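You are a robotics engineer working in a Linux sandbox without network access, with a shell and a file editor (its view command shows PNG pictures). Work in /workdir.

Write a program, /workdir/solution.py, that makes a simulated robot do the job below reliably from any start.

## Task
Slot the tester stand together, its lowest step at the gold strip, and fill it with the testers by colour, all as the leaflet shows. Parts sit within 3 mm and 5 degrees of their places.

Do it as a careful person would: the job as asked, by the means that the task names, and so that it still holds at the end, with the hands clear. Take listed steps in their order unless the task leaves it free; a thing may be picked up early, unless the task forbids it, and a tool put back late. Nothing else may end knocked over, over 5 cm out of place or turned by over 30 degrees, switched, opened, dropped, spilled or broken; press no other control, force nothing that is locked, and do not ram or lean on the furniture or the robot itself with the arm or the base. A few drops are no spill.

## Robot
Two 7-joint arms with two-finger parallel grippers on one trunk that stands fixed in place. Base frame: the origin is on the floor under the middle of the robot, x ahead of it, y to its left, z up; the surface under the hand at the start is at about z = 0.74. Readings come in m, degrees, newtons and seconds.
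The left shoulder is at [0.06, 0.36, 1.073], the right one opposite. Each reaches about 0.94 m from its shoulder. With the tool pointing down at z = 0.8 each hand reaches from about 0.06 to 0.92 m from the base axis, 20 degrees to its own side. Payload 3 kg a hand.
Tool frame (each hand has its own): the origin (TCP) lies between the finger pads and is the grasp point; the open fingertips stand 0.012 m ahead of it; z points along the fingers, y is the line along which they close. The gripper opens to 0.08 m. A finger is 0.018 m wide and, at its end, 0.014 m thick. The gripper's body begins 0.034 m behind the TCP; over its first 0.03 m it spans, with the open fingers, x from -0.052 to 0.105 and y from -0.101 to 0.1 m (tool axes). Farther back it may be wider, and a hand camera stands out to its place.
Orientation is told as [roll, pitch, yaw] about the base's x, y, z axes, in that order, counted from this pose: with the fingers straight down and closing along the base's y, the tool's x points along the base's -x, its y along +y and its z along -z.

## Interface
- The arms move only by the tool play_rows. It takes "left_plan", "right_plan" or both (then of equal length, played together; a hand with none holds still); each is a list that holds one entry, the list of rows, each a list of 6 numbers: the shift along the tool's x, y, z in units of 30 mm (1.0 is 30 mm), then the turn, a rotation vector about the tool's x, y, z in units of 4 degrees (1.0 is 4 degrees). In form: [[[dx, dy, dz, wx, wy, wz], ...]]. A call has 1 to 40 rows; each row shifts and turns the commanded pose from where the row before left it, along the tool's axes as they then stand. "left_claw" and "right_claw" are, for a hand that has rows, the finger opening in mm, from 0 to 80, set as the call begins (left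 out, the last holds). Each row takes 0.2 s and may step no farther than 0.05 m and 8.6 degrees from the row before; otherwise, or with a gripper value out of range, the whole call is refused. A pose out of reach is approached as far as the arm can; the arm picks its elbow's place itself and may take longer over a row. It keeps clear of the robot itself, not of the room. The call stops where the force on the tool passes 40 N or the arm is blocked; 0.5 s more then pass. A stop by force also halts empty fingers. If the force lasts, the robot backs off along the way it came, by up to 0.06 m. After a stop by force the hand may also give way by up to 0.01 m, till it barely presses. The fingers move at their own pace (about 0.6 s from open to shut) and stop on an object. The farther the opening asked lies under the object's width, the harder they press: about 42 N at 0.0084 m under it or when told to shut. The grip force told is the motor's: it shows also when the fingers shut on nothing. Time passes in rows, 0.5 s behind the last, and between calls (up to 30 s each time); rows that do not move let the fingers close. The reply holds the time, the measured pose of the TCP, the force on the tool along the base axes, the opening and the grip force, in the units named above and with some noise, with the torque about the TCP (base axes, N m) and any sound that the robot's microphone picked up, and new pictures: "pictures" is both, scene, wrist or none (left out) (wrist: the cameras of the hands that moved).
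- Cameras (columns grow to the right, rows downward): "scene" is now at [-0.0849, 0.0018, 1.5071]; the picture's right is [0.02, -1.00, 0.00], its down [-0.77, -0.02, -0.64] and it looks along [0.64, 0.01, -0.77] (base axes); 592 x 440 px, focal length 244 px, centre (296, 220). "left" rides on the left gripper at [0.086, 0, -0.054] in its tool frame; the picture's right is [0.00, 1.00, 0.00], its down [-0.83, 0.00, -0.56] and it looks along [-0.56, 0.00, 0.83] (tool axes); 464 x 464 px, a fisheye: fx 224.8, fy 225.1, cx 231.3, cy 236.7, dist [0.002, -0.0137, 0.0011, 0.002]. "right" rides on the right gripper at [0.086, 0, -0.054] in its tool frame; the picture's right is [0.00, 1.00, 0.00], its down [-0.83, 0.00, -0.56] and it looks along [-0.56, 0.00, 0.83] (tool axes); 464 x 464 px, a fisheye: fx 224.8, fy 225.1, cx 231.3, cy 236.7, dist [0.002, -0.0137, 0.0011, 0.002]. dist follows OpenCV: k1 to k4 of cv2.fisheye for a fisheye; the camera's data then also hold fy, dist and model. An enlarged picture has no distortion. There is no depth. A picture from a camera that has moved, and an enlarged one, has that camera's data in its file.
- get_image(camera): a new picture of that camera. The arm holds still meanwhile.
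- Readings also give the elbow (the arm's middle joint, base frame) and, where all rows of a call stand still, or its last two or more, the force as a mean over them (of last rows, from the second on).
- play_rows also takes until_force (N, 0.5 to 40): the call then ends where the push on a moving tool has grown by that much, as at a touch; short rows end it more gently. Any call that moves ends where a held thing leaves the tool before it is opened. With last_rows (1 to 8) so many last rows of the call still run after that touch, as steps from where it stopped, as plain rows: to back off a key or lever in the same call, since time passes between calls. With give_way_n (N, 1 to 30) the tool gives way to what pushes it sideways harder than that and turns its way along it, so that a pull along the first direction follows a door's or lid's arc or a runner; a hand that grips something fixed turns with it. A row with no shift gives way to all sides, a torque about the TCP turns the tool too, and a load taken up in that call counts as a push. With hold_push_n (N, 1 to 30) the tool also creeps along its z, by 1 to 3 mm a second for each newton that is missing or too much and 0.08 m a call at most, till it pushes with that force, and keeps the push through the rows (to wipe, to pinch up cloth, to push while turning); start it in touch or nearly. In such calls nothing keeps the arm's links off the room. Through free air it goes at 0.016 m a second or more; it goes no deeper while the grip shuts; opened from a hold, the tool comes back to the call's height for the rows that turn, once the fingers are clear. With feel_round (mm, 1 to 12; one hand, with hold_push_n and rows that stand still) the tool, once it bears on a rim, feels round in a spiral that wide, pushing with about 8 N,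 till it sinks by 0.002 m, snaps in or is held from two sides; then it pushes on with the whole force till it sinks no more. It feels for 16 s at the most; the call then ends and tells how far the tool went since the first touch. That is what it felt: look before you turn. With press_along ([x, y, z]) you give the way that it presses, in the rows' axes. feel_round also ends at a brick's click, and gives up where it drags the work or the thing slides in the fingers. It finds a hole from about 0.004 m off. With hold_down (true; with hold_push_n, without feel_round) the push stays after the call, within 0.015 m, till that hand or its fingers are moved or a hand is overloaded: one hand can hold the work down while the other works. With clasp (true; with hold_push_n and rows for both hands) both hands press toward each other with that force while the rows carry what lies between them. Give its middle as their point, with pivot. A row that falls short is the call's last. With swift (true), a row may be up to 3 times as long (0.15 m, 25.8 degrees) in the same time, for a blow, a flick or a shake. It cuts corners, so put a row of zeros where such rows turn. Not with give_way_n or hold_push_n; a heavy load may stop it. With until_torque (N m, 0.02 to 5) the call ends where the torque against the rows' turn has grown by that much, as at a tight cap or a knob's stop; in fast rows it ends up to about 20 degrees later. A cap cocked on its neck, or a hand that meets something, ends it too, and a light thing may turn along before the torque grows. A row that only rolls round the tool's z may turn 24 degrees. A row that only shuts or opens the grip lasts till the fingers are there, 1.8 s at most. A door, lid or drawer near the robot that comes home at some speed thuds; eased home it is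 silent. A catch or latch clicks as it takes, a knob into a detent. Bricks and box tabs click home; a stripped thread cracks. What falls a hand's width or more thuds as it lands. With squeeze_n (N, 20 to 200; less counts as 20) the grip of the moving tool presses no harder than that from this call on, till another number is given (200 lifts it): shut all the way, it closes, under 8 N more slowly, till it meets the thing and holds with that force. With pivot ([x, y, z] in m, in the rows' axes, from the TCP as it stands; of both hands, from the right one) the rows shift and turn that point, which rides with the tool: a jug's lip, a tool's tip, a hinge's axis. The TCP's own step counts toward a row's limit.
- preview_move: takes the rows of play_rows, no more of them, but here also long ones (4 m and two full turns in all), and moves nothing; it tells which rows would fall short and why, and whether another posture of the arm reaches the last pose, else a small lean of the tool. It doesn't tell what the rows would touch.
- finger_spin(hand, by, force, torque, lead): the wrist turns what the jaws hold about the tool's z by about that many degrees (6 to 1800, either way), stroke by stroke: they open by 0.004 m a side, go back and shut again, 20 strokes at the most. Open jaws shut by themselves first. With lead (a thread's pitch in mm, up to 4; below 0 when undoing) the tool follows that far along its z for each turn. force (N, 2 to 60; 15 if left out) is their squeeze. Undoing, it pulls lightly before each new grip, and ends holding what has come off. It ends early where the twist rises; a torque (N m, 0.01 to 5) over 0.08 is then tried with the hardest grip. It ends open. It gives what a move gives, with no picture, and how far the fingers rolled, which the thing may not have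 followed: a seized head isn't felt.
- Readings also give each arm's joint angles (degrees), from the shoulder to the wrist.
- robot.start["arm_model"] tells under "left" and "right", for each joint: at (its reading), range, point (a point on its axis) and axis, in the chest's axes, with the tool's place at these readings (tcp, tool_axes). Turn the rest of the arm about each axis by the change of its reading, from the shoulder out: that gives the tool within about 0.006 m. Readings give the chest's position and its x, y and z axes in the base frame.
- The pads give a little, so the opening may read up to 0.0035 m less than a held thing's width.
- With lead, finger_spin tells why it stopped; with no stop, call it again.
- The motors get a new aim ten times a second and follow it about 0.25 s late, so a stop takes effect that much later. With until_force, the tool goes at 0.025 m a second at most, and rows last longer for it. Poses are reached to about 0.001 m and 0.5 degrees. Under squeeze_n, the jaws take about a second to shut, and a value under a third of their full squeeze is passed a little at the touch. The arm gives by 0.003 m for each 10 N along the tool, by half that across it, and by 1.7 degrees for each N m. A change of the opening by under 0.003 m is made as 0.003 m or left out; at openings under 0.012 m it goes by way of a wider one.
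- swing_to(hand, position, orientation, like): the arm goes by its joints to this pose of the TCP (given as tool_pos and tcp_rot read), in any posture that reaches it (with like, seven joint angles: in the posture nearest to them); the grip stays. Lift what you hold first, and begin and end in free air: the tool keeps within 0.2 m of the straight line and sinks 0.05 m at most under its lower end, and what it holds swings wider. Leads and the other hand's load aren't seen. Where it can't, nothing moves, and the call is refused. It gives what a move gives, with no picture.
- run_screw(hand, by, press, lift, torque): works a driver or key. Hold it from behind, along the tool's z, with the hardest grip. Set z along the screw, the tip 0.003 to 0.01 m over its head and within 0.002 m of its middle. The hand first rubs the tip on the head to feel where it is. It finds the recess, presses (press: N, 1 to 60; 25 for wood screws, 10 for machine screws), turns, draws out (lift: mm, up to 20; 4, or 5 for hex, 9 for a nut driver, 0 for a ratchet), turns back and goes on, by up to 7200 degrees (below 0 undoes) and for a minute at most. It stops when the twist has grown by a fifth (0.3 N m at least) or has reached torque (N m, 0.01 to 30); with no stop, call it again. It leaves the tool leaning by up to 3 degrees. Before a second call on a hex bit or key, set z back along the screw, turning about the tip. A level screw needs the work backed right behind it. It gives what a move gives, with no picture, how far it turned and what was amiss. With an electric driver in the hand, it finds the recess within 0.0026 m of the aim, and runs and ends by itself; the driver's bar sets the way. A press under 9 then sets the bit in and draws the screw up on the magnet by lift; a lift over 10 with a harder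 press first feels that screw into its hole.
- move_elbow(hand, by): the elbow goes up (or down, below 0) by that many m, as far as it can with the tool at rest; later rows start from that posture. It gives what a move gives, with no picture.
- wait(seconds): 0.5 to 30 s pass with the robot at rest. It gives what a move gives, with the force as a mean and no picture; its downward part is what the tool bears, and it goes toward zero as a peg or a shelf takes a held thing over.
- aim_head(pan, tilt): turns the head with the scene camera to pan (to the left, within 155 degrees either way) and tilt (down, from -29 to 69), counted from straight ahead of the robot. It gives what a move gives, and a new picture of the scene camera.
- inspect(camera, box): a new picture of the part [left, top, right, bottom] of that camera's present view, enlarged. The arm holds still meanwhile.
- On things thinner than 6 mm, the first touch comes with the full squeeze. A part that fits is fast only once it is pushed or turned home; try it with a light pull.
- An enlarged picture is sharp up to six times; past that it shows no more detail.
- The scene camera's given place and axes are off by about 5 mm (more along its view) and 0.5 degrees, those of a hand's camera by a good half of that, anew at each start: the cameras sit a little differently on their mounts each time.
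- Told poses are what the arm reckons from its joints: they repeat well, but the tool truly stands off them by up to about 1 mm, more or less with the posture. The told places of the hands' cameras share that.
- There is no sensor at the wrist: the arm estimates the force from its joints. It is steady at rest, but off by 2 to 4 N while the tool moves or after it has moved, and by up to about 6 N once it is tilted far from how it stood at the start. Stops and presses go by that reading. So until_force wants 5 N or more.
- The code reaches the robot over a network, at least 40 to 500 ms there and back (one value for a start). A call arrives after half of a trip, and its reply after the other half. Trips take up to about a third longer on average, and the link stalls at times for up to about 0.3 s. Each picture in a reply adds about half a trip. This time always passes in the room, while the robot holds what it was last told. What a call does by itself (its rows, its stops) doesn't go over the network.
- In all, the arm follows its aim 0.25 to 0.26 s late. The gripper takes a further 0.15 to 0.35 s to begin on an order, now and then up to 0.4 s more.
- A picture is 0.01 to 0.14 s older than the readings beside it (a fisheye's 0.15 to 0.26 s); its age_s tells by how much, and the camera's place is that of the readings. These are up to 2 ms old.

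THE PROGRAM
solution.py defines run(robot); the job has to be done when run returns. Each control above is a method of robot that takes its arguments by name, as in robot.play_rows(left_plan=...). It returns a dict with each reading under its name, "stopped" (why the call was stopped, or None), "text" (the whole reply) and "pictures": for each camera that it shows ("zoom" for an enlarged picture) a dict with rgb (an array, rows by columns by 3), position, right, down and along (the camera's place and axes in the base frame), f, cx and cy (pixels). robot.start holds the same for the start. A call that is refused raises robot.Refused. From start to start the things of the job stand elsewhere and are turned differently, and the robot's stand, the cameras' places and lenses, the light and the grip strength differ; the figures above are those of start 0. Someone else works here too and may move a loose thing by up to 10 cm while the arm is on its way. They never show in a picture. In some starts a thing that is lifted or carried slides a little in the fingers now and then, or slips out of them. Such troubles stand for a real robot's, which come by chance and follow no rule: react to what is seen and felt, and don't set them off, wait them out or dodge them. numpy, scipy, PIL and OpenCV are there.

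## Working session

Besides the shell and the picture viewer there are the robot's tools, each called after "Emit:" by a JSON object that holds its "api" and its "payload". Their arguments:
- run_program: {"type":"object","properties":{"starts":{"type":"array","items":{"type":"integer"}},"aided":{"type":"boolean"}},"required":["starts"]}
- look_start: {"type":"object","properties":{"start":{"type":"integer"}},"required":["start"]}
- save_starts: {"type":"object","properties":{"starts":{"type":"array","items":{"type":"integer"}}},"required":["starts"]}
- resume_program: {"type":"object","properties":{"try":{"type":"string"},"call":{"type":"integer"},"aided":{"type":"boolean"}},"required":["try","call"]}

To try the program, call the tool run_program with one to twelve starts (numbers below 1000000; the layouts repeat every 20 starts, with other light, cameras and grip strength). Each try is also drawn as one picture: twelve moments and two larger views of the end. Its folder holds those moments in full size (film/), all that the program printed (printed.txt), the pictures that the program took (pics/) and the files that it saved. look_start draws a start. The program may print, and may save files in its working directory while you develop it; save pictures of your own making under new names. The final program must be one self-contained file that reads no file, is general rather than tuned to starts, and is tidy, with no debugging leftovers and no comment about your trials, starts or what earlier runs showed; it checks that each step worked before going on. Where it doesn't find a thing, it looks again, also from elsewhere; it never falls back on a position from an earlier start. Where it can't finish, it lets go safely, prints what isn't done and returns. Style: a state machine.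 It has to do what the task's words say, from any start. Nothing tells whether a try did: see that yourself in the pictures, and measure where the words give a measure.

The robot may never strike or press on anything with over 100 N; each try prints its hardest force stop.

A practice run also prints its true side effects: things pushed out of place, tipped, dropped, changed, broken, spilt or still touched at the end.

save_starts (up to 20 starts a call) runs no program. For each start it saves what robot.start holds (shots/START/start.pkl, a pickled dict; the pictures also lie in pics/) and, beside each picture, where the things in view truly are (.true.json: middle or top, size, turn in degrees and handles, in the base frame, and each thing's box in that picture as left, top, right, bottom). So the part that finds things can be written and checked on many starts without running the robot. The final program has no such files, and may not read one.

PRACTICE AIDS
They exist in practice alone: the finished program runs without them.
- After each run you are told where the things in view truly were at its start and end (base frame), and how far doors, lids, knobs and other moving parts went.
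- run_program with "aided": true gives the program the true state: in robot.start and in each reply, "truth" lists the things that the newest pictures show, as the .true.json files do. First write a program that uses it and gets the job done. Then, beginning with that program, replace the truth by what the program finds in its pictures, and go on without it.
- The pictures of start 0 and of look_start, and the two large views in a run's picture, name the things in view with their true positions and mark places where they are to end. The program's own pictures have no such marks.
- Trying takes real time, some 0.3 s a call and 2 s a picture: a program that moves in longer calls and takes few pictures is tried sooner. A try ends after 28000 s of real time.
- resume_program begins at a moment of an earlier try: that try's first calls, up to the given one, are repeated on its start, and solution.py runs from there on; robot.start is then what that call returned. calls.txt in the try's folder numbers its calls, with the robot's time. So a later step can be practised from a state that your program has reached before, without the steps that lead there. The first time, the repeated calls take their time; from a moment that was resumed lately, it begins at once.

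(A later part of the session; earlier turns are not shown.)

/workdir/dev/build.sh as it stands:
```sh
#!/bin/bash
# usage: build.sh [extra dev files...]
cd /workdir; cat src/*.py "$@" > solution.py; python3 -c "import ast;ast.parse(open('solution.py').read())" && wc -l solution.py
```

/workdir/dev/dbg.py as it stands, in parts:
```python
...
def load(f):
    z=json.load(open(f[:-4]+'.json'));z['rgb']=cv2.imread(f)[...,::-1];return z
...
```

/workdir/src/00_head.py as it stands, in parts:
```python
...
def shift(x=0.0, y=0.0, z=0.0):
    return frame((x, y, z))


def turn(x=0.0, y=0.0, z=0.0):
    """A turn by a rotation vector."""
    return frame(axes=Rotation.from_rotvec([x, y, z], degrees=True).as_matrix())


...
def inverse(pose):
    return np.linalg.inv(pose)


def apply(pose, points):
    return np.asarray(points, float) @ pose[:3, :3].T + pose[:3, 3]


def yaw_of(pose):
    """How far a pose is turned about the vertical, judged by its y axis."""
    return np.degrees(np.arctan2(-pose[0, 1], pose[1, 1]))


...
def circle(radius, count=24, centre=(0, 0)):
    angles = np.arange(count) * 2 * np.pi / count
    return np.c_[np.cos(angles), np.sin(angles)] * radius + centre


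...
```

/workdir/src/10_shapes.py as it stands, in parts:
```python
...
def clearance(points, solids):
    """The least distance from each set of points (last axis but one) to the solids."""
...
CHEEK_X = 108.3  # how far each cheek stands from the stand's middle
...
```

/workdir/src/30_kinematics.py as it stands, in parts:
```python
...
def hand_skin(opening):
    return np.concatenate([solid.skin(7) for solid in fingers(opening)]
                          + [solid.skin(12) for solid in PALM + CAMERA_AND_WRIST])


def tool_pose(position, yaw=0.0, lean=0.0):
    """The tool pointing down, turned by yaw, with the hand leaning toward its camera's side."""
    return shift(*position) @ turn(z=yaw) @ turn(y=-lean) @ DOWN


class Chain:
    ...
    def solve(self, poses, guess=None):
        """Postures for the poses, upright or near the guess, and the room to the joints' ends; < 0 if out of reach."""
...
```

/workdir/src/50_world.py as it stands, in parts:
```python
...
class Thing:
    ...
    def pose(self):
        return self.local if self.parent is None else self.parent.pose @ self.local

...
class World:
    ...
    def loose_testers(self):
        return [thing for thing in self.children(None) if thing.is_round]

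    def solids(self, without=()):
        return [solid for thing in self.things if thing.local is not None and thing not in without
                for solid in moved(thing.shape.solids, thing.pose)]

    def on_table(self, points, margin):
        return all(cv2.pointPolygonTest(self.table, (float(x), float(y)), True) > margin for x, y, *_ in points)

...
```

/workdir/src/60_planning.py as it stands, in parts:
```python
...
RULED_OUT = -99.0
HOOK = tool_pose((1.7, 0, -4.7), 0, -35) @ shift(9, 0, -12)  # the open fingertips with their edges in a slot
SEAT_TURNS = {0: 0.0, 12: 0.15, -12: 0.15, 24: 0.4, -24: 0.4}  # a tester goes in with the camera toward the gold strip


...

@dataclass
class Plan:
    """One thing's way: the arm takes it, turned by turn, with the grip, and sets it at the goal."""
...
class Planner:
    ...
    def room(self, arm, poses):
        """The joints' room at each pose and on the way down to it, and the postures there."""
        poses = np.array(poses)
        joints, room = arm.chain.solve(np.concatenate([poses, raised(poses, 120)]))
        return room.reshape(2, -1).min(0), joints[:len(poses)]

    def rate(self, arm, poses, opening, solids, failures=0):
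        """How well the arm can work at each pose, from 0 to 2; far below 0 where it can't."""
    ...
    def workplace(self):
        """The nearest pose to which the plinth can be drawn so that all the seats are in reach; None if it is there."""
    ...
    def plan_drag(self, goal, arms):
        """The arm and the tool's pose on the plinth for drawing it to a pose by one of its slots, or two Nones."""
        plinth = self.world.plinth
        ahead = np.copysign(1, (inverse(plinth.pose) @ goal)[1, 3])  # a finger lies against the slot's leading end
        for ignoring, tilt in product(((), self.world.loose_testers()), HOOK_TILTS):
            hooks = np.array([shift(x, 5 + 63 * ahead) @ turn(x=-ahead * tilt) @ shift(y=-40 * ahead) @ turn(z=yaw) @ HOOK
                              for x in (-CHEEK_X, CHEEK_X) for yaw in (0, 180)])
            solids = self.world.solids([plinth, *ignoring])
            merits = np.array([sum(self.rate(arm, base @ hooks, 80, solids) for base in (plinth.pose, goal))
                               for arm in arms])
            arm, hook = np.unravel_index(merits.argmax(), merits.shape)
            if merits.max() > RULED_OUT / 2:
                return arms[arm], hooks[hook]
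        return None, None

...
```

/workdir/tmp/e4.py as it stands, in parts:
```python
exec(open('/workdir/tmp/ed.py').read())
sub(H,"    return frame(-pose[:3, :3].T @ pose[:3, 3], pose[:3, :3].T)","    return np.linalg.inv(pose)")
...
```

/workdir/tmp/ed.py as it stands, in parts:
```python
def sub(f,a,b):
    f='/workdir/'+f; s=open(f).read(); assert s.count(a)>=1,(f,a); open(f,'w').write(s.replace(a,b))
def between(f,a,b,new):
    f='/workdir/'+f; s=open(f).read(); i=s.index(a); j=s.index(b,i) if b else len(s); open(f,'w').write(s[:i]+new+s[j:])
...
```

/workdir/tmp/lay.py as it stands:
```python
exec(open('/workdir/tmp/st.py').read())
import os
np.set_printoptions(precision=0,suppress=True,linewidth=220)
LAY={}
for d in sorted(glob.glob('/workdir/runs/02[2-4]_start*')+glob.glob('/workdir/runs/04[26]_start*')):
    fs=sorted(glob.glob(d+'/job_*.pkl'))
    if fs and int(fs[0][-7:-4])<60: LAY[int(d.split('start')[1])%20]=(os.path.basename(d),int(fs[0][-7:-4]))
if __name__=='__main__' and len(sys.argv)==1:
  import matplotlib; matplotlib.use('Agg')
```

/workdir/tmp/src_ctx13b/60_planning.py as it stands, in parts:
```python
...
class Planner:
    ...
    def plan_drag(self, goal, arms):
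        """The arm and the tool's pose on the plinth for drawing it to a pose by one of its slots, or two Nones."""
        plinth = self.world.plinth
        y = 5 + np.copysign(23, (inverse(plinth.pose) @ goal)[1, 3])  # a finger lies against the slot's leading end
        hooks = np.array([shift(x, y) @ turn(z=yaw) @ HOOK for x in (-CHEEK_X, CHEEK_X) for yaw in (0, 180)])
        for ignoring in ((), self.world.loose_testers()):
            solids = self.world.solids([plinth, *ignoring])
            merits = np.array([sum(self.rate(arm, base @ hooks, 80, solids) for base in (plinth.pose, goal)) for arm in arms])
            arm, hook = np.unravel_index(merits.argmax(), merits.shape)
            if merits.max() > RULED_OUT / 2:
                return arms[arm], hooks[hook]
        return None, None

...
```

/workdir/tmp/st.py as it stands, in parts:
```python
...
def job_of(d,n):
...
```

```bash
cd /workdir; sed -n 95,237p src/10_shapes.py; cat tmp/t8.py; cat tmp/fuzz2.py
```

```text
        return self

    def rim(self, outline, z, up=1):
        """The outline of an opening or an inlay in a level face."""
        for a, b in zip(outline, np.roll(outline, -1, 0)):
            self.line((*a, z), (*b, z), (0, 0, up), (0, 0, up), step=3.0)
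        return self

    def add(self, other, pose):
        samples = other.samples @ pose[:3, :3].T
        samples[:, 0] += pose[:3, 3]
        self.samples = np.concatenate([self.samples, samples])
        self.solids += moved(other.solids, pose)
        return self

    def edges(self, eye):
        """Points and tangents of the edges that show from eye."""
        points, tangents = self.samples[:, 0], self.samples[:, 1]
        facing = np.einsum("nk,nfk->nf", unit(eye - points), self.samples[:, 2:])
        grazing = (facing.min(1) > 0) & (facing.min(1) < 0.06)
        seen = (facing.max(1) > 0.01) & ~grazing
        for solid in self.solids:
            seen &= ~solid.hides(eye, points + 0.3 * self.samples[:, 2:].sum(1), grow=-0.1)
        return points[seen], tangents[seen]

    @cached_property
    def skin(self):
        return np.concatenate([solid.skin(10) for solid in self.solids])

    def overlaps(self, pose, solids):
        """Whether a good share of the part, at that pose, would lie inside the solids."""
        core = 0.9 * self.skin + 0.1 * self.skin.mean(0)
        return np.mean(clearance(apply(pose, core)[:, None], solids) < 0) > 0.15


class Turned(Shape):
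    """A round part, by its outline of (radius, z) from the foot up; its colour changes at the heights in bands."""

    def __init__(self, outline, bands, solids):
        super().__init__(solids)
        self.outline, self.bands = np.array(outline, float), bands
        self.radius, self.height = self.outline.max(0)

    def edges(self, eye):
        corners, sides = self.outline[:-1], np.diff(self.outline, axis=0)
        bearing, span = np.arctan2(eye[1], eye[0]), np.hypot(*eye[:2])
        slant = sides[:, 1] * corners[:, 0] + sides[:, 0] * (eye[2] - corners[:, 1])
        limbs = np.arccos(np.clip(slant / np.maximum(sides[:, 1] * span, 1e-6), -1, 1))  # how far round each side shows
        samples = [(0, 0, 0, 0, 0, 0)]  # radius, z and angle, and the tangent outward, upward and round
        for index, (corner, side, limb) in enumerate(zip(corners, sides, limbs)):
            count = int(np.hypot(*side) / 2.5 + 0.3) * (0.2 < limb < np.pi - 0.2)
            samples += [(*(corner + side * (k + 0.5) / count), way * limb, *unit(side), 0)
                        for k in range(count) for way in (-1, 1)]
            first, last = sorted((limbs[index - 1], limb))
            first = 0.0 if corner[1] in self.bands else first
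            count = int((last - first) * corner[0] / 1.5 + 0.5)
            samples += [(*corner, way * (first + (last - first) * (k + 0.5) / count), 0, 0, 1)
                        for k in range(count) for way in (-1, 1)]
        radius, z, angle, outward, upward, around = np.array(samples[1:]).T
        cos, sin = np.cos(bearing + angle), np.sin(bearing + angle)
        points = np.c_[radius * cos, radius * sin, z]
        tangents = np.c_[outward * cos - around * sin, outward * sin + around * cos, upward]
        rays = points[:, None] + unit(eye - points)[:, None] * np.arange(1, 90, 1.5)[:, None]
        inside = np.interp(rays[..., 2], self.outline[:, 1], self.outline[:, 0]) - np.hypot(rays[..., 0], rays[..., 1])
        seen = inside.max(1) < 0.2
        return points[seen], tangents[seen]


CHAMFER = 1.5
CHEEK_X = 108.3  # how far each cheek stands from the stand's middle
STEPS = ((-73, 20), (-15, 52), (43, 84))  # middle and height of the cheek's steps


def tab(middle, width, foot, height):
    """The outline of a chamfered tab, from right to left."""
    right, left, top, ease = middle + width / 2, middle - width / 2, foot + height, CHAMFER
    return [(right, foot), (right, top - ease), (right - ease, top),
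            (left + ease, top), (left, top - ease), (left, foot)]


def notch(middle, width, mouth, depth):
    """The outline of a notch with a chamfered mouth, from right to left; it opens upward if depth > 0."""
    right, left, ease = middle + width / 2, middle - width / 2, np.sign(depth) * CHAMFER
    return [(right + CHAMFER, mouth), (right, mouth - ease), (right, mouth - depth),
            (left, mouth - depth), (left, mouth - ease), (left - CHAMFER, mouth)]


def make_cheek():
    """x runs from the low front to the post at the back; z = 0 is the shoulder above the tenon."""
    outline = [(-102, 0), (-80, 0), (-80, -12.5), (-78.5, -14), (78.5, -14), (80, -12.5), (80, 0), (102, 0), (102, 135)]
    outline += notch(87, 7, 135, 22) + [(72, 135)]
    solids = [box(-80, 80, -4.5, 4.5, -14, 0), box(72, 102, -4.5, 4.5, 0, 135)]
    for middle, height in STEPS[::-1]:
        outline += [(middle + 29, height)] + (notch(5, 7, height, 20) if height == 52 else [])
        outline += tab(middle, 20, height, 12) + [(middle - 29, height)]
        solids += [box(middle - 29, middle + 29, -4.5, 4.5, 0, height),
                   box(middle - 10, middle + 10, -4.5, 4.5, height, height + 11)]
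    return Shape(solids).prism(outline, -4.5, 4.5, upright=True)


def make_board(height, notch_depth):
    """The brace or the sign, standing on its notched edge."""
    outline = [(-125, 0)] + notch(-CHEEK_X, 10, 0, -notch_depth)[::-1] + notch(CHEEK_X, 10, 0, -notch_depth)[::-1]
    outline += [(125, 0), (125, height), (-125, height)]
    return Shape([box(-125, 125, -3, 3, 0, height)]).prism(outline, -3, 3, upright=True)


def make_shelf(pockets, radius):
    shape = Shape([box(-125, 125, -27, 27, 0, 12)]).prism(rectangle(-125, 125, -27, 27), 0, 12)
    for x in (-CHEEK_X, CHEEK_X):
        hole = rectangle(x - 5, x + 5, -10.5, 10.5)
        shape.rim(hole, 12).rim(hole, 0, up=-1)
    for x in pockets:
        shape.rim(circle(radius, 32, (x, 0)), 12)
    return shape


def make_plinth():
    """z = 0 is the top; the gold strip runs along the front, at -y."""
    shape = Shape([box(-135, 135, -112, 112, -26, 0)]).prism(rectangle(-135, 135, -112, 112), -26, 0)
    for x in (-CHEEK_X, CHEEK_X):
        shape.rim(rectangle(x - 5, x + 5, -75.5, 85.5), 0)
    shape.rim(rectangle(-90, 90, -110, -100), 0)
    x, y, z = shape.samples[:, 0].T
    shape.samples = shape.samples[(y > -111) | (abs(x) > 94) | (z < -1)]  # the strip outshines the edge beside it
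    return shape


BOTTLE_POCKETS, POT_POCKETS = (-75, -25, 25, 75), (-64.1, 0, 64.1)
PLINTH, CHEEK, BRACE, SIGN = make_plinth(), make_cheek(), make_board(40, 20), make_board(110, 14)
BOTTLE_SHELF, POT_SHELF = make_shelf(BOTTLE_POCKETS, 14.85), make_shelf(POT_POCKETS, 21)
BOTTLE = [(0, 0), (13.1, 0), (13.8, 0.7), (13.8, 51.5), (9.5, 57), (9.5, 58)]
SPRAY = Turned(BOTTLE + [(9.5, 69.2), (9.6, 87), (8.6, 88), (0, 88)], (58, 69.2),
               [cylinder(14, 0, 55), cylinder(9.5, 55, 88)])
DROPPER = Turned(BOTTLE + [(9.5, 70), (5.1, 70), (5.1, 77), (5.8, 84), (5.2, 88.3), (2.5, 89.2), (0, 89.2)], (58, 70),
                 [cylinder(14, 0, 55), cylinder(9.5, 55, 70), cylinder(6, 70, 89)])
POT = Turned([(0, 0), (18.7, 0), (20.2, 1.5), (20.2, 40), (19.2, 41), (0, 41)], (), [cylinder(20, 0, 41)])
RACK = Shape([box(-135, 135, -95, 95, -20, 0)]).prism(rectangle(-135, 135, -95, 95), -20, 0)
RACK_SLOTS = ((CHEEK, shift(y=75)), (CHEEK, shift(y=25)), (BRACE, shift(0, -25, -14)), (SIGN, shift(0, -75, -14)))

LEAFLET_FACE = turn(y=30)
LEAFLET = Shape([box(0, 195, -212, 212, 0, 4), box(35, 195, -212, 212, 0, 45)])
LEAFLET.add(Shape([box(0, 4, -212, 212, 0, 304)]).prism(rectangle(0, 4, -212, 212), 0, 304), LEAFLET_FACE)
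exec(open('/workdir/tmp/st.py').read())
import time
J,P=job_of('046_start327',53); W=J.world; pl=W.plinth; print(change_of(pl.pose),change_of(W.leaflet.pose),change_of(W.rack.pose),W.table.min(0),W.table.max(0))
t=time.time(); wp=J.planner.workplace(); print(None if wp is None else change_of(wp),time.time()-t)
y = 5 + np.copysign(23, (inverse(pl.pose) @ wp)[1, 3])
for a in J.arms:
  for x in(-CHEEK_X,CHEEK_X):
    for yaw in(0,180):
      for base in (pl.pose,wp):
        h=base@shift(x,y)@turn(z=yaw)@HOOK; j,room=a.chain.solve([h,raised(h,120)]); sol=W.solids([pl])
        print(a.side,x,yaw,h[:3,3],room,j[0],clearance(apply(h,hand_skin(80)),sol),a.chain.limb_gaps(j[:1],sol))
# the plinth or the rack moved by 90 mm in 8 directions; parts only
exec(open('/workdir/tmp/fuzz.py').read().split("if sys.argv[0]")[0])
_w=World.waiting
def make(seed):
    s,name,k=seed//100,('plinth','rack')[seed//10%10],seed%10
    J,P=job_of(*LAY[s]); W=J.world; t=P[name]
    t.local=shift(*circle(90,8)[k])@t.local
    ok=clearance(apply(t.pose,t.shape.skin),W.solids([t]+W.children(t)))>3 and W.on_table(apply(t.pose,t.shape.skin)[::9],0)
    if not ok: return None
    for a in J.arms: park(J,a,False)
    return J,P,s,W.table[:,0].min()
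_make=make
World.unseated=lambda self:[t for t in self.parts+self.testers[:4] if t.parent is not self.plinth]
for s in map(int,sys.argv[2:]):
  for n in map(int,sys.argv[1]):
    for k in range(8):
        seed=s*100+n*10+k; m=_make(seed)
        if m: make=lambda seed:m; dry(seed)
```

```bash
cd /workdir; ls dev tmp | head -150; cat dev/resume.sh; cat dev/log.py
```

```text
--
13-- spray: r13.8 to z52, collar r9.4 58..69.5, cap r9.3 to 88; dropper collar 58..70, bulb r6 to 89; pot r19.5, lid r20 z28..41. gap reads 18.0 (cap), 39.2 pot, 8.6 cheek, 5.0 sign
14:- design B: keep plinth orientation, drag it into both arms' reach (clear testers first); lean tool 20deg to camera side for testers & cheek (grip u=24,z=76); shelves low->high then sign; sign handover R->L->R
15-- runs/008_start2x/survey.pkl = survey pictures. run_program runs ~4 starts in parallel
16-- post notch u=87 7x22; steps 20/52/84; rack 270x190x20 slots y=+-25,+-75 (cheeks at +75,+25; brace -25; sign -75, parts stand 14 deep); sign seat z 99..209; brace seat z 12..52
17-- shelves: grip the web between two pockets (fingers in pockets, palm along shelf) since palm would hit cheeks otherwise
--
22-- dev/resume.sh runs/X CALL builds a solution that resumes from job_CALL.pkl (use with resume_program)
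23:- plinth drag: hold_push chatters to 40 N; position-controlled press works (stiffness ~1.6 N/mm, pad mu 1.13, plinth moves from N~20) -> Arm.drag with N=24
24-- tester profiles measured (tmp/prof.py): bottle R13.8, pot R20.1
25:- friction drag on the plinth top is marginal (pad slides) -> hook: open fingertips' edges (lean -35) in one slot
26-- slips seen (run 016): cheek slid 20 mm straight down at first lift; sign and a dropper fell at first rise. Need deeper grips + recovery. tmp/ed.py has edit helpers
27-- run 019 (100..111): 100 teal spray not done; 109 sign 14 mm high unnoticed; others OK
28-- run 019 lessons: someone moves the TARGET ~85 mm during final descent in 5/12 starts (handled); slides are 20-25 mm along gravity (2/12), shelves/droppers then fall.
dev:
build.sh
dbg.py
drop.py
drop2.py
drop3.py
exp1.py
exp2.py
exp3.py
knock.py
lg.sh
lib0.py
log.py
mont.py
ortho.py
parts_only.py
resume.sh
shelves_only.py
stand.py
stop1.py
sum.sh
truth.py

tmp:
a.png
a1.py
a2.py
a3.py
a4.py
a5.py
b.png
bench.py
bench0.pkl
bench1.pkl
bench_lib.py
bench_show.py
cal.py
cal2.py
cal3.py
collect.py
crop.py
d1.txt
d2.txt
dbg_old.py
drop_off.py
drops.py
dry.py
dry_a.txt
dry_a0.txt
dry_a1.txt
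dry_b.txt
dry_b0.txt
dry_b1.txt
dry_old.py
e.py
e1.py
e2.py
e3.py
e4.py
e5.py
e6.py
ed.py
err.py
f2_a.txt
f2_b.txt
find.py
fuzz.py
fuzz2.py
fz_a.txt
fz_b.txt
gripstat.py
hold.py
hold2.py
lay.py
lay2.py
leaf.py
m.jpg
m.png
m.py
m0.png
m1.png
m2.py
mont.py
o.py
pic.py
prof.py
prof2.py
reach.py
resume_state.py
rooms.py
s0.txt
s1.txt
slips.py
src_before_side
src_before_square
src_ctx10
src_ctx11
src_ctx12b
src_ctx13a
src_ctx13b
src_ctx9
src_run024
src_run030
st.py
surv.py
t.py
t1.py
t2.py
t3.py
t4.py
t5.py
t6.py
t6_0.old
t6_0.txt
t6_1.old
t6_1.txt
t7.py
t8.py
v_204_172.png
v_204_174.png
v_214_225.png
v_214_227.png
v_218_174.png
v_218_178.png
x.py
#!/bin/bash
# usage: resume.sh runs/NNN_startS CALL [extra dev files]  -> builds a solution.py that goes on from that 'choose'
cd /workdir; python3 -c "import sys;print('RESUME=%r'%open('$1/job_%03d.pkl'%$2,'rb').read())" > tmp/resume_state.py; shift; shift; dev/build.sh dev/log.py tmp/resume_state.py "$@"


# ===================== DEV LOGGING (not part of the final program) =====================
import time as _time, pickle as _pickle, traceback as _tb
_log=open('log.txt','w'); _J=[None]; _n=[0]; _fits=[]; _calls=[0]
np.set_printoptions(precision=1,suppress=True,linewidth=200)
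def L(*a):
    t=_J[0].link.reply['time_s'] if _J[0] else 0
    print('%5.1f #%d'%(t,_calls[0]),*a,file=_log,flush=True)
def _six(p): return np.r_[p[:3,3],yaw_of(p)]
_NAMES={id(v):k for k,v in list(globals().items()) if isinstance(v,Shape)}
_fit_pose=fit_pose
def fit_pose(shape,views,pose,prior,blockers=(),pivot=np.eye(4),jumps=2):
    f=_fit_pose(shape,views,pose,prior,blockers,pivot,jumps)
    if hasattr(views[0],'tag'):
      L('      fit',_NAMES.get(id(shape),'group%d'%len(shape.solids)),'pr',prior[0],'d',change_of(inverse(pose@pivot)@f.pose@pivot),'q %.2f'%f.quality,f.count,'%.1f'%f.shown)
      for v in views:
        if not hasattr(v,'ov'): v.ov=cv2.resize((v.rgb[...,::-1]*255).astype(np.uint8),None,fx=2,fy=2,interpolation=cv2.INTER_CUBIC)
        P,_=shape.edges(apply(inverse(f.pose),v.eye)); P=apply(f.pose,P); ok=np.ones(len(P),bool)
        for s in list(blockers)+v.hand: ok&=~s.hides(v.eye,P+unit(v.eye-P),-0.2)
        for u in (v.pixels(P[ok])+0.5)*2-0.5:
            if 0<=u[0]<v.ov.shape[1]-1 and 0<=u[1]<v.ov.shape[0]-1: v.ov[int(u[1]+.5),int(u[0]+.5)]=(0,255,0) if f.quality>0.5 else (0,0,255)
        _dirty[v.tag]=v
    return f
_dirty={}
def _flush():
    for k,v in _dirty.items(): cv2.imwrite('ov_%03d.jpg'%k,v.ov,[1,88])
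    _dirty.clear()
_look=Arm.look
def look(self,*a,**k):
    v=_look(self,*a,**k); v.tag=_calls[0]; L('   LOOK',self.side,v.tag); _snap(v); return v
Arm.look=look
def _snap(v):
    J=_J[0]; W=J.world
    st={'things':[(t.name,None if t.local is None else t.pose,getattr(t.parent,'name',getattr(t.parent,'side',None))) for t in W.things],
        'corr':{a.side:a.camera_correction for a in J.arms},'scene':J.scene_correction,'tools':{a.side:(a.pose,a.gap,a.joints) for a in J.arms},
        'truth':J.link.reply.get('truth')}
    _pickle.dump(st,open('st_%03d.pkl'%_calls[0],'wb'))
_call=Link.call
def call(self,control,**a):
    _flush(); _calls[0]+=1
    try: r=_call(self,control,**a)
    except Exception as e: L('   REFUSED',control,e); raise
    side=a.get('hand') or ('left' if 'left_plan' in a else 'right')
    if control not in('aim_head','wait'):
        opt={k:v for k,v in a.items() if k in('until_force','hold_push_n','feel_round','left_claw','right_claw')}
        extra=[l for l in r['text'].split('\n') if not l.startswith(('time_s','left_','right_','chest','head pan','stopped in')) and l.strip() and 'joints allow' not in l]
        L('   ',control[:5],side[0],len(a.get(side+'_plan',[[]])[0]),opt or '',np.array(r[side+'_tool_pos'])*1000,np.array(r[side+'_tcp_rot']),'F',np.array(r[side+'_contact_force']),'gap %.1f'%(r[side+'_finger_gap']*1000),('STOP '+r['stopped'].split('; the commanded')[0].split('): ')[-1][:90]) if r['stopped'] else '',' | '.join(extra)[:200])
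    return r
Link.call=call
_close=Link.close_up
def close_up(self,camera,*a):
    _calls[0]+=1; v=_close(self,camera,*a)
    if len(a)>2: v.tag=_calls[0]; L('   SIDE',camera,v.tag,'f %.0f'%v.focal[0])
    return v
Link.close_up=close_up
_find=World.find
def find(self,thing,views,near=None,**k):
    r=_find(self,thing,views,near,**k)
    if thing.looks is not None: L('   find',thing.name,r,_six(thing.pose) if r else '','LYING' if r and thing.is_lying else '','near' if near is not None else '')
    return r
World.find=find
_fb=World.find_dropped
def find_dropped(self,b,*a):
    r=_fb(self,b,*a); L('   DROPPED',b.name,r,change_of(b.pose) if r else ''); return r
World.find_dropped=find_dropped
_slide=Job.slide_in
def slide_in(self,plan,goal):
    home=goal@inverse(plan.thing.local); _miss[0]=-1
    r=_slide(self,plan,goal); L('   SLIDE',plan.thing.name,plan.arm.side[0],r<=HOME_WITHIN,'end-home',plan.arm.pose[:3,3]-home[:3,3],'miss %.1f'%_miss[0],'fails',plan.thing.failures); return r
_miss=[0]; _tmiss=Thing.height_over
def miss(self,a,b): _miss[0]=_tmiss(self,a,b); return _miss[0]
Thing.height_over=miss
_seated=World.measure_seated
def measure_seated(self,thing,views,seat):
    r=_seated(self,thing,views,seat); L('   SEATED',thing.name,'q %.2f'%r.quality,'h %.1f'%_tmiss(thing,r.pose,seat)); return r
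World.measure_seated=measure_seated
_hold=World.measure_hold
def measure_hold(self,thing,view,*a):
    g=thing.grasped; r=_hold(self,thing,view,*a)
    if thing.local is not None and thing.grasped is not g: L('   SLID',thing.name,change_of(thing.grasped@inverse(g)))
    if not r: L('   HOLD False',thing.name)
    return r
World.measure_hold=measure_hold
Job.slide_in=slide_in
def _pname(p): return getattr(p,'name',getattr(p,'side',None))
def _save(J):
    st={'things':{t.name:(t.local,_pname(t.parent),t.failures) for t in J.world.things},'corr':[a.camera_correction for a in J.arms],
        'aim':[a.aim for a in J.arms],'scene':J.scene_correction,'table':J.world.table,'workplace':J.workplace,'calls':_calls[0],
        'lost':{t.name:(t.lost_at,next((i for i,g in enumerate(t.grips) if g is t.grip),None)) for t in J.world.things},
        'start':{k:J.link.robot.start[k] for k in('arm_model','chest position','chest axes')}}
    _pickle.dump(st,open('job_%03d.pkl'%_calls[0],'wb'))
def _restore(robot,st):
    robot.start.update(st['start']); robot.start['pictures']=robot.aim_head(pan=0,tilt=50)['pictures']; st['table']=st['table'].reshape(-1,2); J=Job(robot); P={_pname(x):x for x in J.world.things+J.arms}; P[None]=None
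    for n,(l,p,f) in st['things'].items(): P[n].local,P[n].parent,P[n].grasped,P[n].grip=l,P[p],l,(P[n].grips or [None])[0]
    for n,(l,g) in st.get('lost',{}).items(): P[n].lost_at,P[n].grip=l,None if g is None else P[n].grips[g]
    for a,c,m in zip(J.arms,st['corr'],st['aim']): a.camera_correction,a.aim=c,m
    J.scene_correction,J.world.table,J.workplace=st['scene'],st['table'],st['workplace']; _calls[0]=st['calls']
    J.survey=J.choose; J.surveyed=True
    return J
def _wrap(name):
    f=getattr(Job,name)
    def g(self,*a,**k):
        p=self.plan; t=_time.process_time()
        L('STATE',name,*((p.thing.name,p.arm.side,'turn',p.turn,'grip',[i for i,x in enumerate(p.thing.grips) if x is p.grip],'seating',p.seating) if p and name in('take','put') else [getattr(x,'name','') for x in a[:1]]))
        if name=='choose': _save(self)
        r=f(self,*a,**k); _flush()
        if name=='survey': L('workplace',None if self.workplace is None else _six(self.workplace))
        return r
    setattr(Job,name,g)
_fc=fit_camera
def fit_camera(*a):
    c,f=_fc(*a); L('   camera',change_of(c),_six(f.pose),'q %.2f'%f.quality); return c,f
for _s in ('recover','set_aside','look_for','report','survey','choose','take','put','check','hand_over','finish','failed','search','draw_plinth','review','relocate','lost','lay_down'):
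    if hasattr(Job,_s): _wrap(_s)
def run(robot):
    _J[0]=_restore(robot,_pickle.loads(RESUME)) if 'RESUME' in globals() else Job(robot)
    if 'dev_setup' in globals(): dev_setup(_J[0])
    try: _J[0].run()
    except BaseException: L(_tb.format_exc()); raise
    finally: _flush()
```

```bash
cd /workdir; sed -i 's/^SEAT_TURNS = /HOOK_TILTS = (0, 12, 24)\nSEAT_TURNS = /' src/60_planning.py; dev/build.sh dev/log.py; cat tmp/st.py; python3 tmp/t8.py
```

```text
2245 solution.py
# load a Job from a job_###.pkl (offline)
exec(open('/workdir/dev/dbg.py').read())
np.set_printoptions(precision=1,suppress=True,linewidth=200)
class R:
    class Refused(Exception): pass
def set_arm(a,pose,gap=None):
    j=a.chain.solve([pose])[0][0]; ang=Rotation.from_matrix((pose@inverse(DOWN))[:3,:3]).as_euler('xyz',degrees=True)
    a.link.reply=dict(a.link.reply,**{a.side+'_tool_pos':pose[:3,3]/1000,a.side+'_tcp_rot':ang,a.side+'_joint angles':j}); a.aim=pose
    if gap is not None: a.link.reply[a.side+'_finger_gap']=gap/1000
def job_of(d,n):
    st=pickle.load(open(f'/workdir/runs/{d}/job_{n:03d}.pkl','rb')); s=int(d.split('start')[1])%20
    r=R(); r.start=pickle.load(open(f'/workdir/shots/{s}/start.pkl','rb')); r.start.update(st['start']); J=Job(r)
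    nm=lambda p:getattr(p,'name',getattr(p,'side',None)); P={nm(x):x for x in J.world.things+J.arms}; P[None]=None
    for k,(l,p,f) in st['things'].items(): P[k].local,P[k].parent,P[k].grasped,P[k].grip=l,P[p],l,(P[k].grips or [None])[0]
    for a,c,m in zip(J.arms,st['corr'],st['aim']): a.camera_correction=c; set_arm(a,m)
    J.scene_correction,J.world.table,J.workplace=st['scene'],st['table'].reshape(-1,2),st['workplace']
    return J,P
[ 820.3   72.4  766.    -0.     0.  -105.2] [925.2 437.8 740.   -0.   -0.    1.7] [ 802.8 -239.7  760.    -0.    -0.    -4. ] [ 428. -630.] [1096.  758.]
[ 680.3   52.4  766.    -0.     0.  -105.2] 3.1329431533813477
left -108.3 0 [831.  180.5 776.3] [ 1.1 15.8] [ 23.8  82.3 -10.1  31.1 -25.9  73.  -74.1] 46.12950927973906 [97.9]
left -108.3 0 [691.  160.5 776.3] [50.1 63.1] [ 31.2  48.9  -7.8  91.9 -36.8  52.7 -53.4] 68.4398495320875 [142.]
left -108.3 180 [831.7 182.8 776.3] [-99.    2.8] [-0.  81.3 16.2 33.4 18.7 73.8 71.8] 31.327879518771546 [142.]
left -108.3 180 [691.7 162.8 776.3] [51.  58.2] [ 3.3 48.   8.5 94.2 38.9 49.4 55.3] 36.871937226007276 [142.]
left 108.3 0 [774.2 -28.5 776.3] [-99. -99.] [ 31.2 105.  -23.4  13.1  -7.7 104.3 -70.5] -2.5049628854656434 [-36.5]
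left 108.3 0 [634.2 -48.5 776.3] [35.2 38.8] [ 46.3  62.4  -5.4  65.2 -27.1  72.2 -49.2] 14.976505851678915 [142.]
left 108.3 180 [774.8 -26.2 776.3] [ 3.3 17.6] [18.1 81.8 10.5 33.3 27.3 65.  82.4] 88.37145606036907 [142.]
left 108.3 180 [634.8 -46.2 776.3] [48.5 44.9] [21.1 50.5 11.  91.5 43.5 38.9 67.7] 19.15878171105168 [142.]
right -108.3 0 [831.  180.5 776.3] [-99. -99.] [  40.5  107.5   26.7   10.8    0.8   63.4 -235.1] 46.12950927973906 [-38.6]
right -108.3 0 [691.  160.5 776.3] [-0.9  1.3] [   5.7   78.5   46.9   69.4  -39.3   23.3 -209.9] 68.4398495320875 [41.1]
right -108.3 180 [831.7 182.8 776.3] [-99. -99.] [ 47.6 105.  -14.6  15.  -21.7 140.  -35.8] 31.327879518771546 [-43.9]
right -108.3 180 [691.7 162.8 776.3] [-99. -99.] [ 46.5 105.  -17.6  15.  -11.7 140.  -33.9] 36.871937226007276 [-39.]
right 108.3 0 [774.2 -28.5 776.3] [27.9 23.1] [14.1 60.6 11.5 75.3 39.5 30.3 91.1] -2.5049628854656434 [142.]
right 108.3 0 [634.2 -48.5 776.3] [49.4 38.6] [ 11.4  42.7  18.2 109.1  64.8  16.4  66.9] 14.976505851678915 [142.]
right 108.3 180 [774.8 -26.2 776.3] [-99. -99.] [ 27.8 105.  -22.   15.   -5.5 126.6 -47.8] 88.37145606036907 [-4.6]
right 108.3 180 [634.8 -46.2 776.3] [39.3 41.5] [ 37.1  59.3  -3.4  69.3 -19.1  79.9 -31.9] 19.15878171105168 [142.]
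```

```bash
cd /workdir; cat tmp/fuzz.py | head -60; python3 - <<'E'
import pickle
s=pickle.load(open('/workdir/shots/0/start.pkl','rb'))
print(s['arm_model']['left']['range'])
E
```

```text
exec(open('/workdir/tmp/lay.py').read().split("if __name__")[0])
import time
def make(seed):
    rg=np.random.default_rng(seed)
    while True:
        s=rg.choice(list(LAY)); J,P=job_of(*LAY[s]); W=J.world
        x0=W.table[:,0].min(); d=np.array([rg.choice([195,290,290,340,395,395])-x0,rg.uniform(-30,30)])
        M=shift(*d)
        W.table=np.float32(rectangle(x0+d[0],x0+d[0]+700,-680,680))
        for t in W.children(None): t.local=M@t.local
        ps=[t.local for t in W.testers]
        for t,k in zip(W.testers,rg.permutation(11)): t.local=shift(*rg.uniform(-10,10,2))@ps[k]
        W.plinth.local=shift(*W.plinth.pose[:3,3]+[*rg.uniform(-30,30,2),0])@turn(z=rg.choice([-90,-90,0,90,180])+rg.uniform(-15,15))
        W.rack.local=W.rack.local@shift(*rg.uniform(-25,25,2))@turn(z=rg.uniform(-10,10))
        if rg.random()<0.5:
            a,b=rg.choice(3,2,replace=False); W.shelves[a].local,W.shelves[b].local=W.shelves[b].local,W.shelves[a].local
        ok=all(clearance(apply(t.pose,t.shape.skin),W.solids([t]+W.children(t)))>(20 if t.is_round else 12) for t in W.children(None) if t is not W.leaflet)
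        if ok:
            for a in J.arms: set_arm(a,tool_pose((360,600*(1 if a is J.left else -1),1130),-72*(1 if a is J.left else -1),28),80)
            return J,P,s,x0+d[0]
def park(J,a,held): set_arm(a,tool_pose((360,600*(1 if a is J.left else -1),1130),-(42 if held else 72)*(1 if a is J.left else -1),28),6 if held else 30)
def dry(seed):
    J,P,s,x0=make(seed); W=J.world
    t0=time.time(); J.workplace=J.planner.workplace(); out=['%d L%d x0 %.0f plinth %s %.0f rack %s'%(seed,s,x0,W.plinth.pose[:2,3],yaw_of(W.plinth.pose),W.rack.pose[:2,3])]
    for k in range(130):
        st=J.choose(); n=st.__name__; p=J.plan
        if n in('take','put','lay_down'):
            if p.goal is None: park(J,p.arm,True); p.thing.parent=p.arm; p.thing.local=inverse(p.grip.tool); p.thing.grip=p.grip; out.append('hold'+p.arm.side[0])
            elif p.seating: p.thing.parent,p.thing.local=W.plinth,p.goal; gi=[i for i,g in enumerate(p.thing.grips) if g is p.grip][0]; out.append(p.thing.name[:3]+p.arm.side[0].upper()+(str(gi) if gi else ''))
            else: p.thing.set(p.goal,W.rack if p.thing in W.racked else None); out.append('ASIDE(%s%s%s)'%(p.thing.name[:3],p.arm.side[0].upper(),p.goal[:2,3]))
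        elif n=='hand_over':
            a=J.other(W.sign.parent); park(J,W.sign.parent,False); W.sign.parent=a; park(J,a,True); out.append('HO')
        elif n=='draw_plinth':
            d=J.planner.plan_drag(J.workplace,[a for a in J.arms if not W.children(a)]); W.plinth.failures+=1
            if d[0] and W.plinth.failures<=MOST_FAILURES: out.append('DRAG%s'%(J.workplace-W.plinth.pose)[:2,3]); W.plinth.set(J.workplace); J.workplace=J.planner.workplace()
            else: out.append('NODRAG'); J.workplace=None
        elif n=='choose': out.append('?')
        else: break
    left=[(t.name,t.pose[:2,3].round().tolist()) for t in W.unseated()]
    print('OK  ' if not left else 'FAIL',' '.join(out),left[:2] if left else '','%.0fs'%(time.time()-t0),flush=True)
    return J,P
if sys.argv[0].endswith('fuzz.py'):
  for s in map(int,sys.argv[1:]): dry(s)
[[-164.0, 164.0], [-99.0, 99.0], [-164.0, 164.0], [6.0, 174.0], [-164.0, 164.0], [-33.0, 179.0], [-209.0, 119.0]]
```

```bash
cd /workdir; cat > tmp/t9.py <<'E'
exec(open('/workdir/tmp/lay.py').read().split("if __name__")[0])
def hook(lean): 
    r=np.radians(2*lean); return tool_pose((5*np.cos(r),0,-5*np.sin(r)),0,-lean)@shift(9,0,-12)
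def feas(J,goal,lean,tilt):
    pl=J.world.plinth; ahead=np.copysign(1,(inverse(pl.pose)@goal)[1,3])
    hooks=np.array([shift(x,5+77.5*ahead)@turn(x=-ahead*tilt)@shift(y=-54.5*ahead)@turn(z=yaw)@hook(lean) for x in(-CHEEK_X,CHEEK_X) for yaw in(0,180)])
    sol=J.world.solids([pl,*J.world.loose_testers()])
    return max(sum(J.planner.rate(a,b@hooks,80,sol) for b in(pl.pose,goal)).max() for a in J.arms)>RULED_OUT/2
for s in map(int,sys.argv[1:]):
  for k in range(12):
    J,P=job_of(*LAY[s]); W=J.world; t=W.plinth
    t.local=shift(*circle(95,12)[k])@t.local
    if not(clearance(apply(t.pose,t.shape.skin),W.solids([t]))>3 and W.on_table(apply(t.pose,t.shape.skin)[::9],0)): continue
    wp=J.planner.workplace()
    if wp is None: continue
    r=[feas(J,wp,l,tl) for l,tl in((35,0),(45,0),(22,0),(35,12),(35,24))]
    print(s,k,t.pose[:2,3],'%.0f'%yaw_of(t.pose),(wp-t.pose)[:2,3],''.join('X' if x else '.' for x in r),'' if r[0] else '<<<',flush=True)
E
(python3 tmp/t9.py 1 6 7 9 > tmp/d1.txt &  python3 tmp/t9.py 10 13 16 19 12 > tmp/d2.txt; wait); cat tmp/d1.txt tmp/d2.txt
```

```text
1 11 [804.  65.] -92 [-140.   20.] XXXXX 
6 0 [771. -71.] -177 [-100.   40.] XXXXX 
6 1 [758. -23.] -177 [-80.   0.] XXXXX 
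7 0 [833.  64.] -105 [-160.  -20.] ..XXX <<<
7 11 [821.  16.] -105 [-140.   20.] ...XX <<<
9 0 [904.  91.] -180 [-180.   20.] XXXX. 
10 0 [783. -14.] 91 [-160.    0.] XXXXX 
13 11 [ 792. -122.] -82 [-120.    0.] XXXXX 
16 0 [863.  37.] -180 [-180.    0.] XXXXX 
19 0 [710. -19.] -174 [-20.  20.] XXXXX 
12 0 [807. -56.] -94 [-100.    0.] XXXXX 
```

```bash
cd /workdir; cat > tmp/t10.py <<'E'
exec(open('/workdir/tmp/lay.py').read().split("if __name__")[0])
def hook(lean): 
    r=np.radians(2*lean); return tool_pose((5*np.cos(r),0,-5*np.sin(r)),0,-lean)@shift(9,0,-12)
J,P=job_of(*LAY[7]); W=J.world; pl=W.plinth; base=pl.local
for ang in (-45,-30,-15,0,15,30):
  pl.local=shift(100*np.cos(np.radians(ang)),100*np.sin(np.radians(ang)))@base
  cl=clearance(apply(pl.pose,pl.shape.skin),W.solids([pl])); print('ang',ang,pl.pose[:2,3],cl)
  if cl<0: continue
  sol=W.solids([pl,*W.loose_testers()])
  for lean in (45,35,22,15):
    o=[]
    for a,x,yaw in ((J.left,-CHEEK_X,0),(J.left,CHEEK_X,180),(J.right,CHEEK_X,0),(J.right,CHEEK_X,180)):
        h=pl.pose@shift(x,5-23)@turn(z=yaw)@hook(lean); j,room=a.chain.solve([h])
        o.append('%s%4d el %4.0f room %4.0f gap %3.0f'%(a.side[0],x,j[0,3],room[0],clearance(apply(h,hand_skin(80)),sol)))
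    print('  ',lean,' | '.join(o))
E
python3 tmp/t10.py
```

```text
ang -45 [809.  -7.] -8.666666714014415
ang -30 [825.  14.] 6.078685969162521
   45 l-108 el   11 room  -99 gap 103 | l 108 el   11 room  -99 gap  37 | r 108 el   80 room   40 gap  -4 | r 108 el   15 room  -99 gap  37
   35 l-108 el   30 room  -99 gap 102 | l 108 el   10 room  -99 gap  36 | r 108 el   79 room   34 gap  -4 | r 108 el   15 room  -99 gap  36
   22 l-108 el   15 room  -99 gap 102 | l 108 el   15 room  -99 gap  32 | r 108 el   75 room   19 gap   1 | r 108 el   15 room  -99 gap  32
   15 l-108 el   17 room  -99 gap 102 | l 108 el   15 room  -99 gap  22 | r 108 el   71 room   14 gap   7 | r 108 el   28 room   -2 gap  22
ang -15 [835.  38.] 30.833649331318682
   45 l-108 el   12 room  -99 gap  79 | l 108 el   35 room  -99 gap  60 | r 108 el   75 room   37 gap  -4 | r 108 el   15 room  -99 gap  60
   35 l-108 el   42 room  -99 gap  79 | l 108 el   19 room  -99 gap  59 | r 108 el   74 room   30 gap  -4 | r 108 el   15 room  -99 gap  59
   22 l-108 el   15 room  -99 gap  78 | l 108 el   12 room  -99 gap  41 | r 108 el   68 room   17 gap   3 | r 108 el   15 room  -99 gap  41
   15 l-108 el   11 room  -99 gap  78 | l 108 el   15 room  -99 gap  28 | r 108 el   64 room   11 gap  13 | r 108 el   12 room  -99 gap  28
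ang 0 [838.  64.] 27.8265290030265
   45 l-108 el   15 room  -99 gap  55 | l 108 el   12 room  -99 gap  86 | r 108 el   71 room   35 gap  -4 | r 108 el   15 room  -99 gap  86
   35 l-108 el   13 room  -99 gap  54 | l 108 el   16 room  -99 gap  78 | r 108 el   70 room   27 gap  -4 | r 108 el   15 room  -99 gap  78
   22 l-108 el   34 room  -99 gap  53 | l 108 el   12 room  -99 gap  54 | r 108 el   63 room   15 gap  11 | r 108 el   11 room  -99 gap  54
   15 l-108 el   35 room  -99 gap  53 | l 108 el   11 room  -99 gap  39 | r 108 el   57 room    8 gap  25 | r 108 el   15 room  -99 gap  39
ang 15 [835.  90.] 2.0474229549063203
   45 l-108 el   19 room  -99 gap  33 | l 108 el   19 room  -99 gap 111 | r 108 el   69 room   34 gap  -2 | r 108 el   15 room  -99 gap 111
   35 l-108 el   32 room  -99 gap  31 | l 108 el   31 room  -99 gap 101 | r 108 el   67 room   25 gap   7 | r 108 el   15 room  -99 gap 101
   22 l-108 el   27 room   -3 gap  30 | l 108 el   32 room  -99 gap  74 | r 108 el   60 room   12 gap  34 | r 108 el   15 room  -99 gap  74
   15 l-108 el   32 room    2 gap  29 | l 108 el   19 room  -99 gap  60 | r 108 el   53 room    6 gap  47 | r 108 el   15 room  -99 gap  60
ang 30 [825. 114.] -3.333333556763327
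```

```bash
cd /workdir; python3 - <<'E'
exec(open('/workdir/tmp/ed.py').read())
sub(P,"""HOOK = tool_pose((1.7, 0, -4.7), 0, -35) @ shift(9, 0, -12)  # the open fingertips with their edges in a slot
HOOK_TILTS = (0, 12, 24)
""","""HOOK_LEANS = (35, 24, 15)  # of the hand that draws the plinth; the more it leans, the deeper it hooks into the slot
""")
sub(P,'''@dataclass
class Plan:''','''def hook_pose(lean):
    """The leaning tool with its fingertips' edges sunk into a slot that is 10 wide and runs along y."""
    angle = np.radians(2 * lean)
    return tool_pose((5 * np.cos(angle), 0, -5 * np.sin(angle)), 0, -lean) @ shift(9, 0, -12)


@dataclass
class Plan:''')
between(P,"        ahead = np.copysign(1,","            solids = self.world.solids([plinth, *ignoring])","""        y = 5 + np.copysign(23, (inverse(plinth.pose) @ goal)[1, 3])  # a finger lies against the slot's leading end
        for lean, ignoring in product(HOOK_LEANS, ((), self.world.loose_testers())):
            hooks = np.array([shift(x, y) @ turn(z=yaw) @ hook_pose(lean)
                              for x in (-CHEEK_X, CHEEK_X) for yaw in (0, 180)])
""")
E
sed -n 208,228p src/60_planning.py; cat tmp/ed.py; awk 'length>120' src/*.py
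```

```text
                    best, best_room = base, room
                if room > (LEAST_ROOM + 4 if base is bases[0] else LEAST_ROOM + 12):
                    return None if base is bases[0] else base
        return None if best is bases[0] else best

    def plan_drag(self, goal, arms):
        """The arm and the tool's pose on the plinth for drawing it to a pose by one of its slots, or two Nones."""
        plinth = self.world.plinth
        y = 5 + np.copysign(23, (inverse(plinth.pose) @ goal)[1, 3])  # a finger lies against the slot's leading end
        for lean, ignoring in product(HOOK_LEANS, ((), self.world.loose_testers())):
            hooks = np.array([shift(x, y) @ turn(z=yaw) @ hook_pose(lean)
                              for x in (-CHEEK_X, CHEEK_X) for yaw in (0, 180)])
            solids = self.world.solids([plinth, *ignoring])
            merits = np.array([sum(self.rate(arm, base @ hooks, 80, solids) for base in (plinth.pose, goal))
                               for arm in arms])
            arm, hook = np.unravel_index(merits.argmax(), merits.shape)
            if merits.max() > RULED_OUT / 2:
                return arms[arm], hooks[hook]
        return None, None

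    def viewpoint(self, arm, point, yaw, height):
def sub(f,a,b):
    f='/workdir/'+f; s=open(f).read(); assert s.count(a)>=1,(f,a); open(f,'w').write(s.replace(a,b))
def between(f,a,b,new):
    f='/workdir/'+f; s=open(f).read(); i=s.index(a); j=s.index(b,i) if b else len(s); open(f,'w').write(s[:i]+new+s[j:])
H,S,V,F,K,A,W,P,J=['src/'+n+'.py' for n in('00_head','10_shapes','20_vision','25_finding','30_kinematics','40_arms','50_world','60_planning','70_job')]
D='dev/log.py'
```

```bash
cd /workdir; dev/build.sh dev/log.py; ls -d runs/046_* runs/042_*; cat dev/sum.sh; cp -r src tmp/src_ctx14a
```

```text
2250 solution.py
runs/042_start309
runs/042_start310
runs/042_start311
runs/042_start312
runs/042_start313
runs/042_start314
runs/042_start315
runs/042_start316
runs/042_start317
runs/042_start318
runs/042_start319
runs/042_start321
runs/046_start320
runs/046_start322
runs/046_start323
runs/046_start324
runs/046_start325
runs/046_start326
runs/046_start327
runs/046_start328
runs/046_start329
runs/046_start330
runs/046_start335
runs/046_start336
#!/bin/bash
# summary of the logs of run NNN
for d in /workdir/runs/$1_*; do echo "== $(basename $d) $(tail -1 $d/log.txt | cut -c1-12)"; grep -E "${2:-SLIDE.*False|SLID |SEATED.*(q 0.[0-4]|h ([4-9]|[0-9][0-9]))|HOLD|STOP the force on the tool passed|left the|STATE (failed|recover|search|draw|set_aside)|REFUSED|Traceback|Error|False *(near)?$|heard|sound|thud}" $d/log.txt | cut -c1-${3:-170} | head -${4:-25}; done
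```

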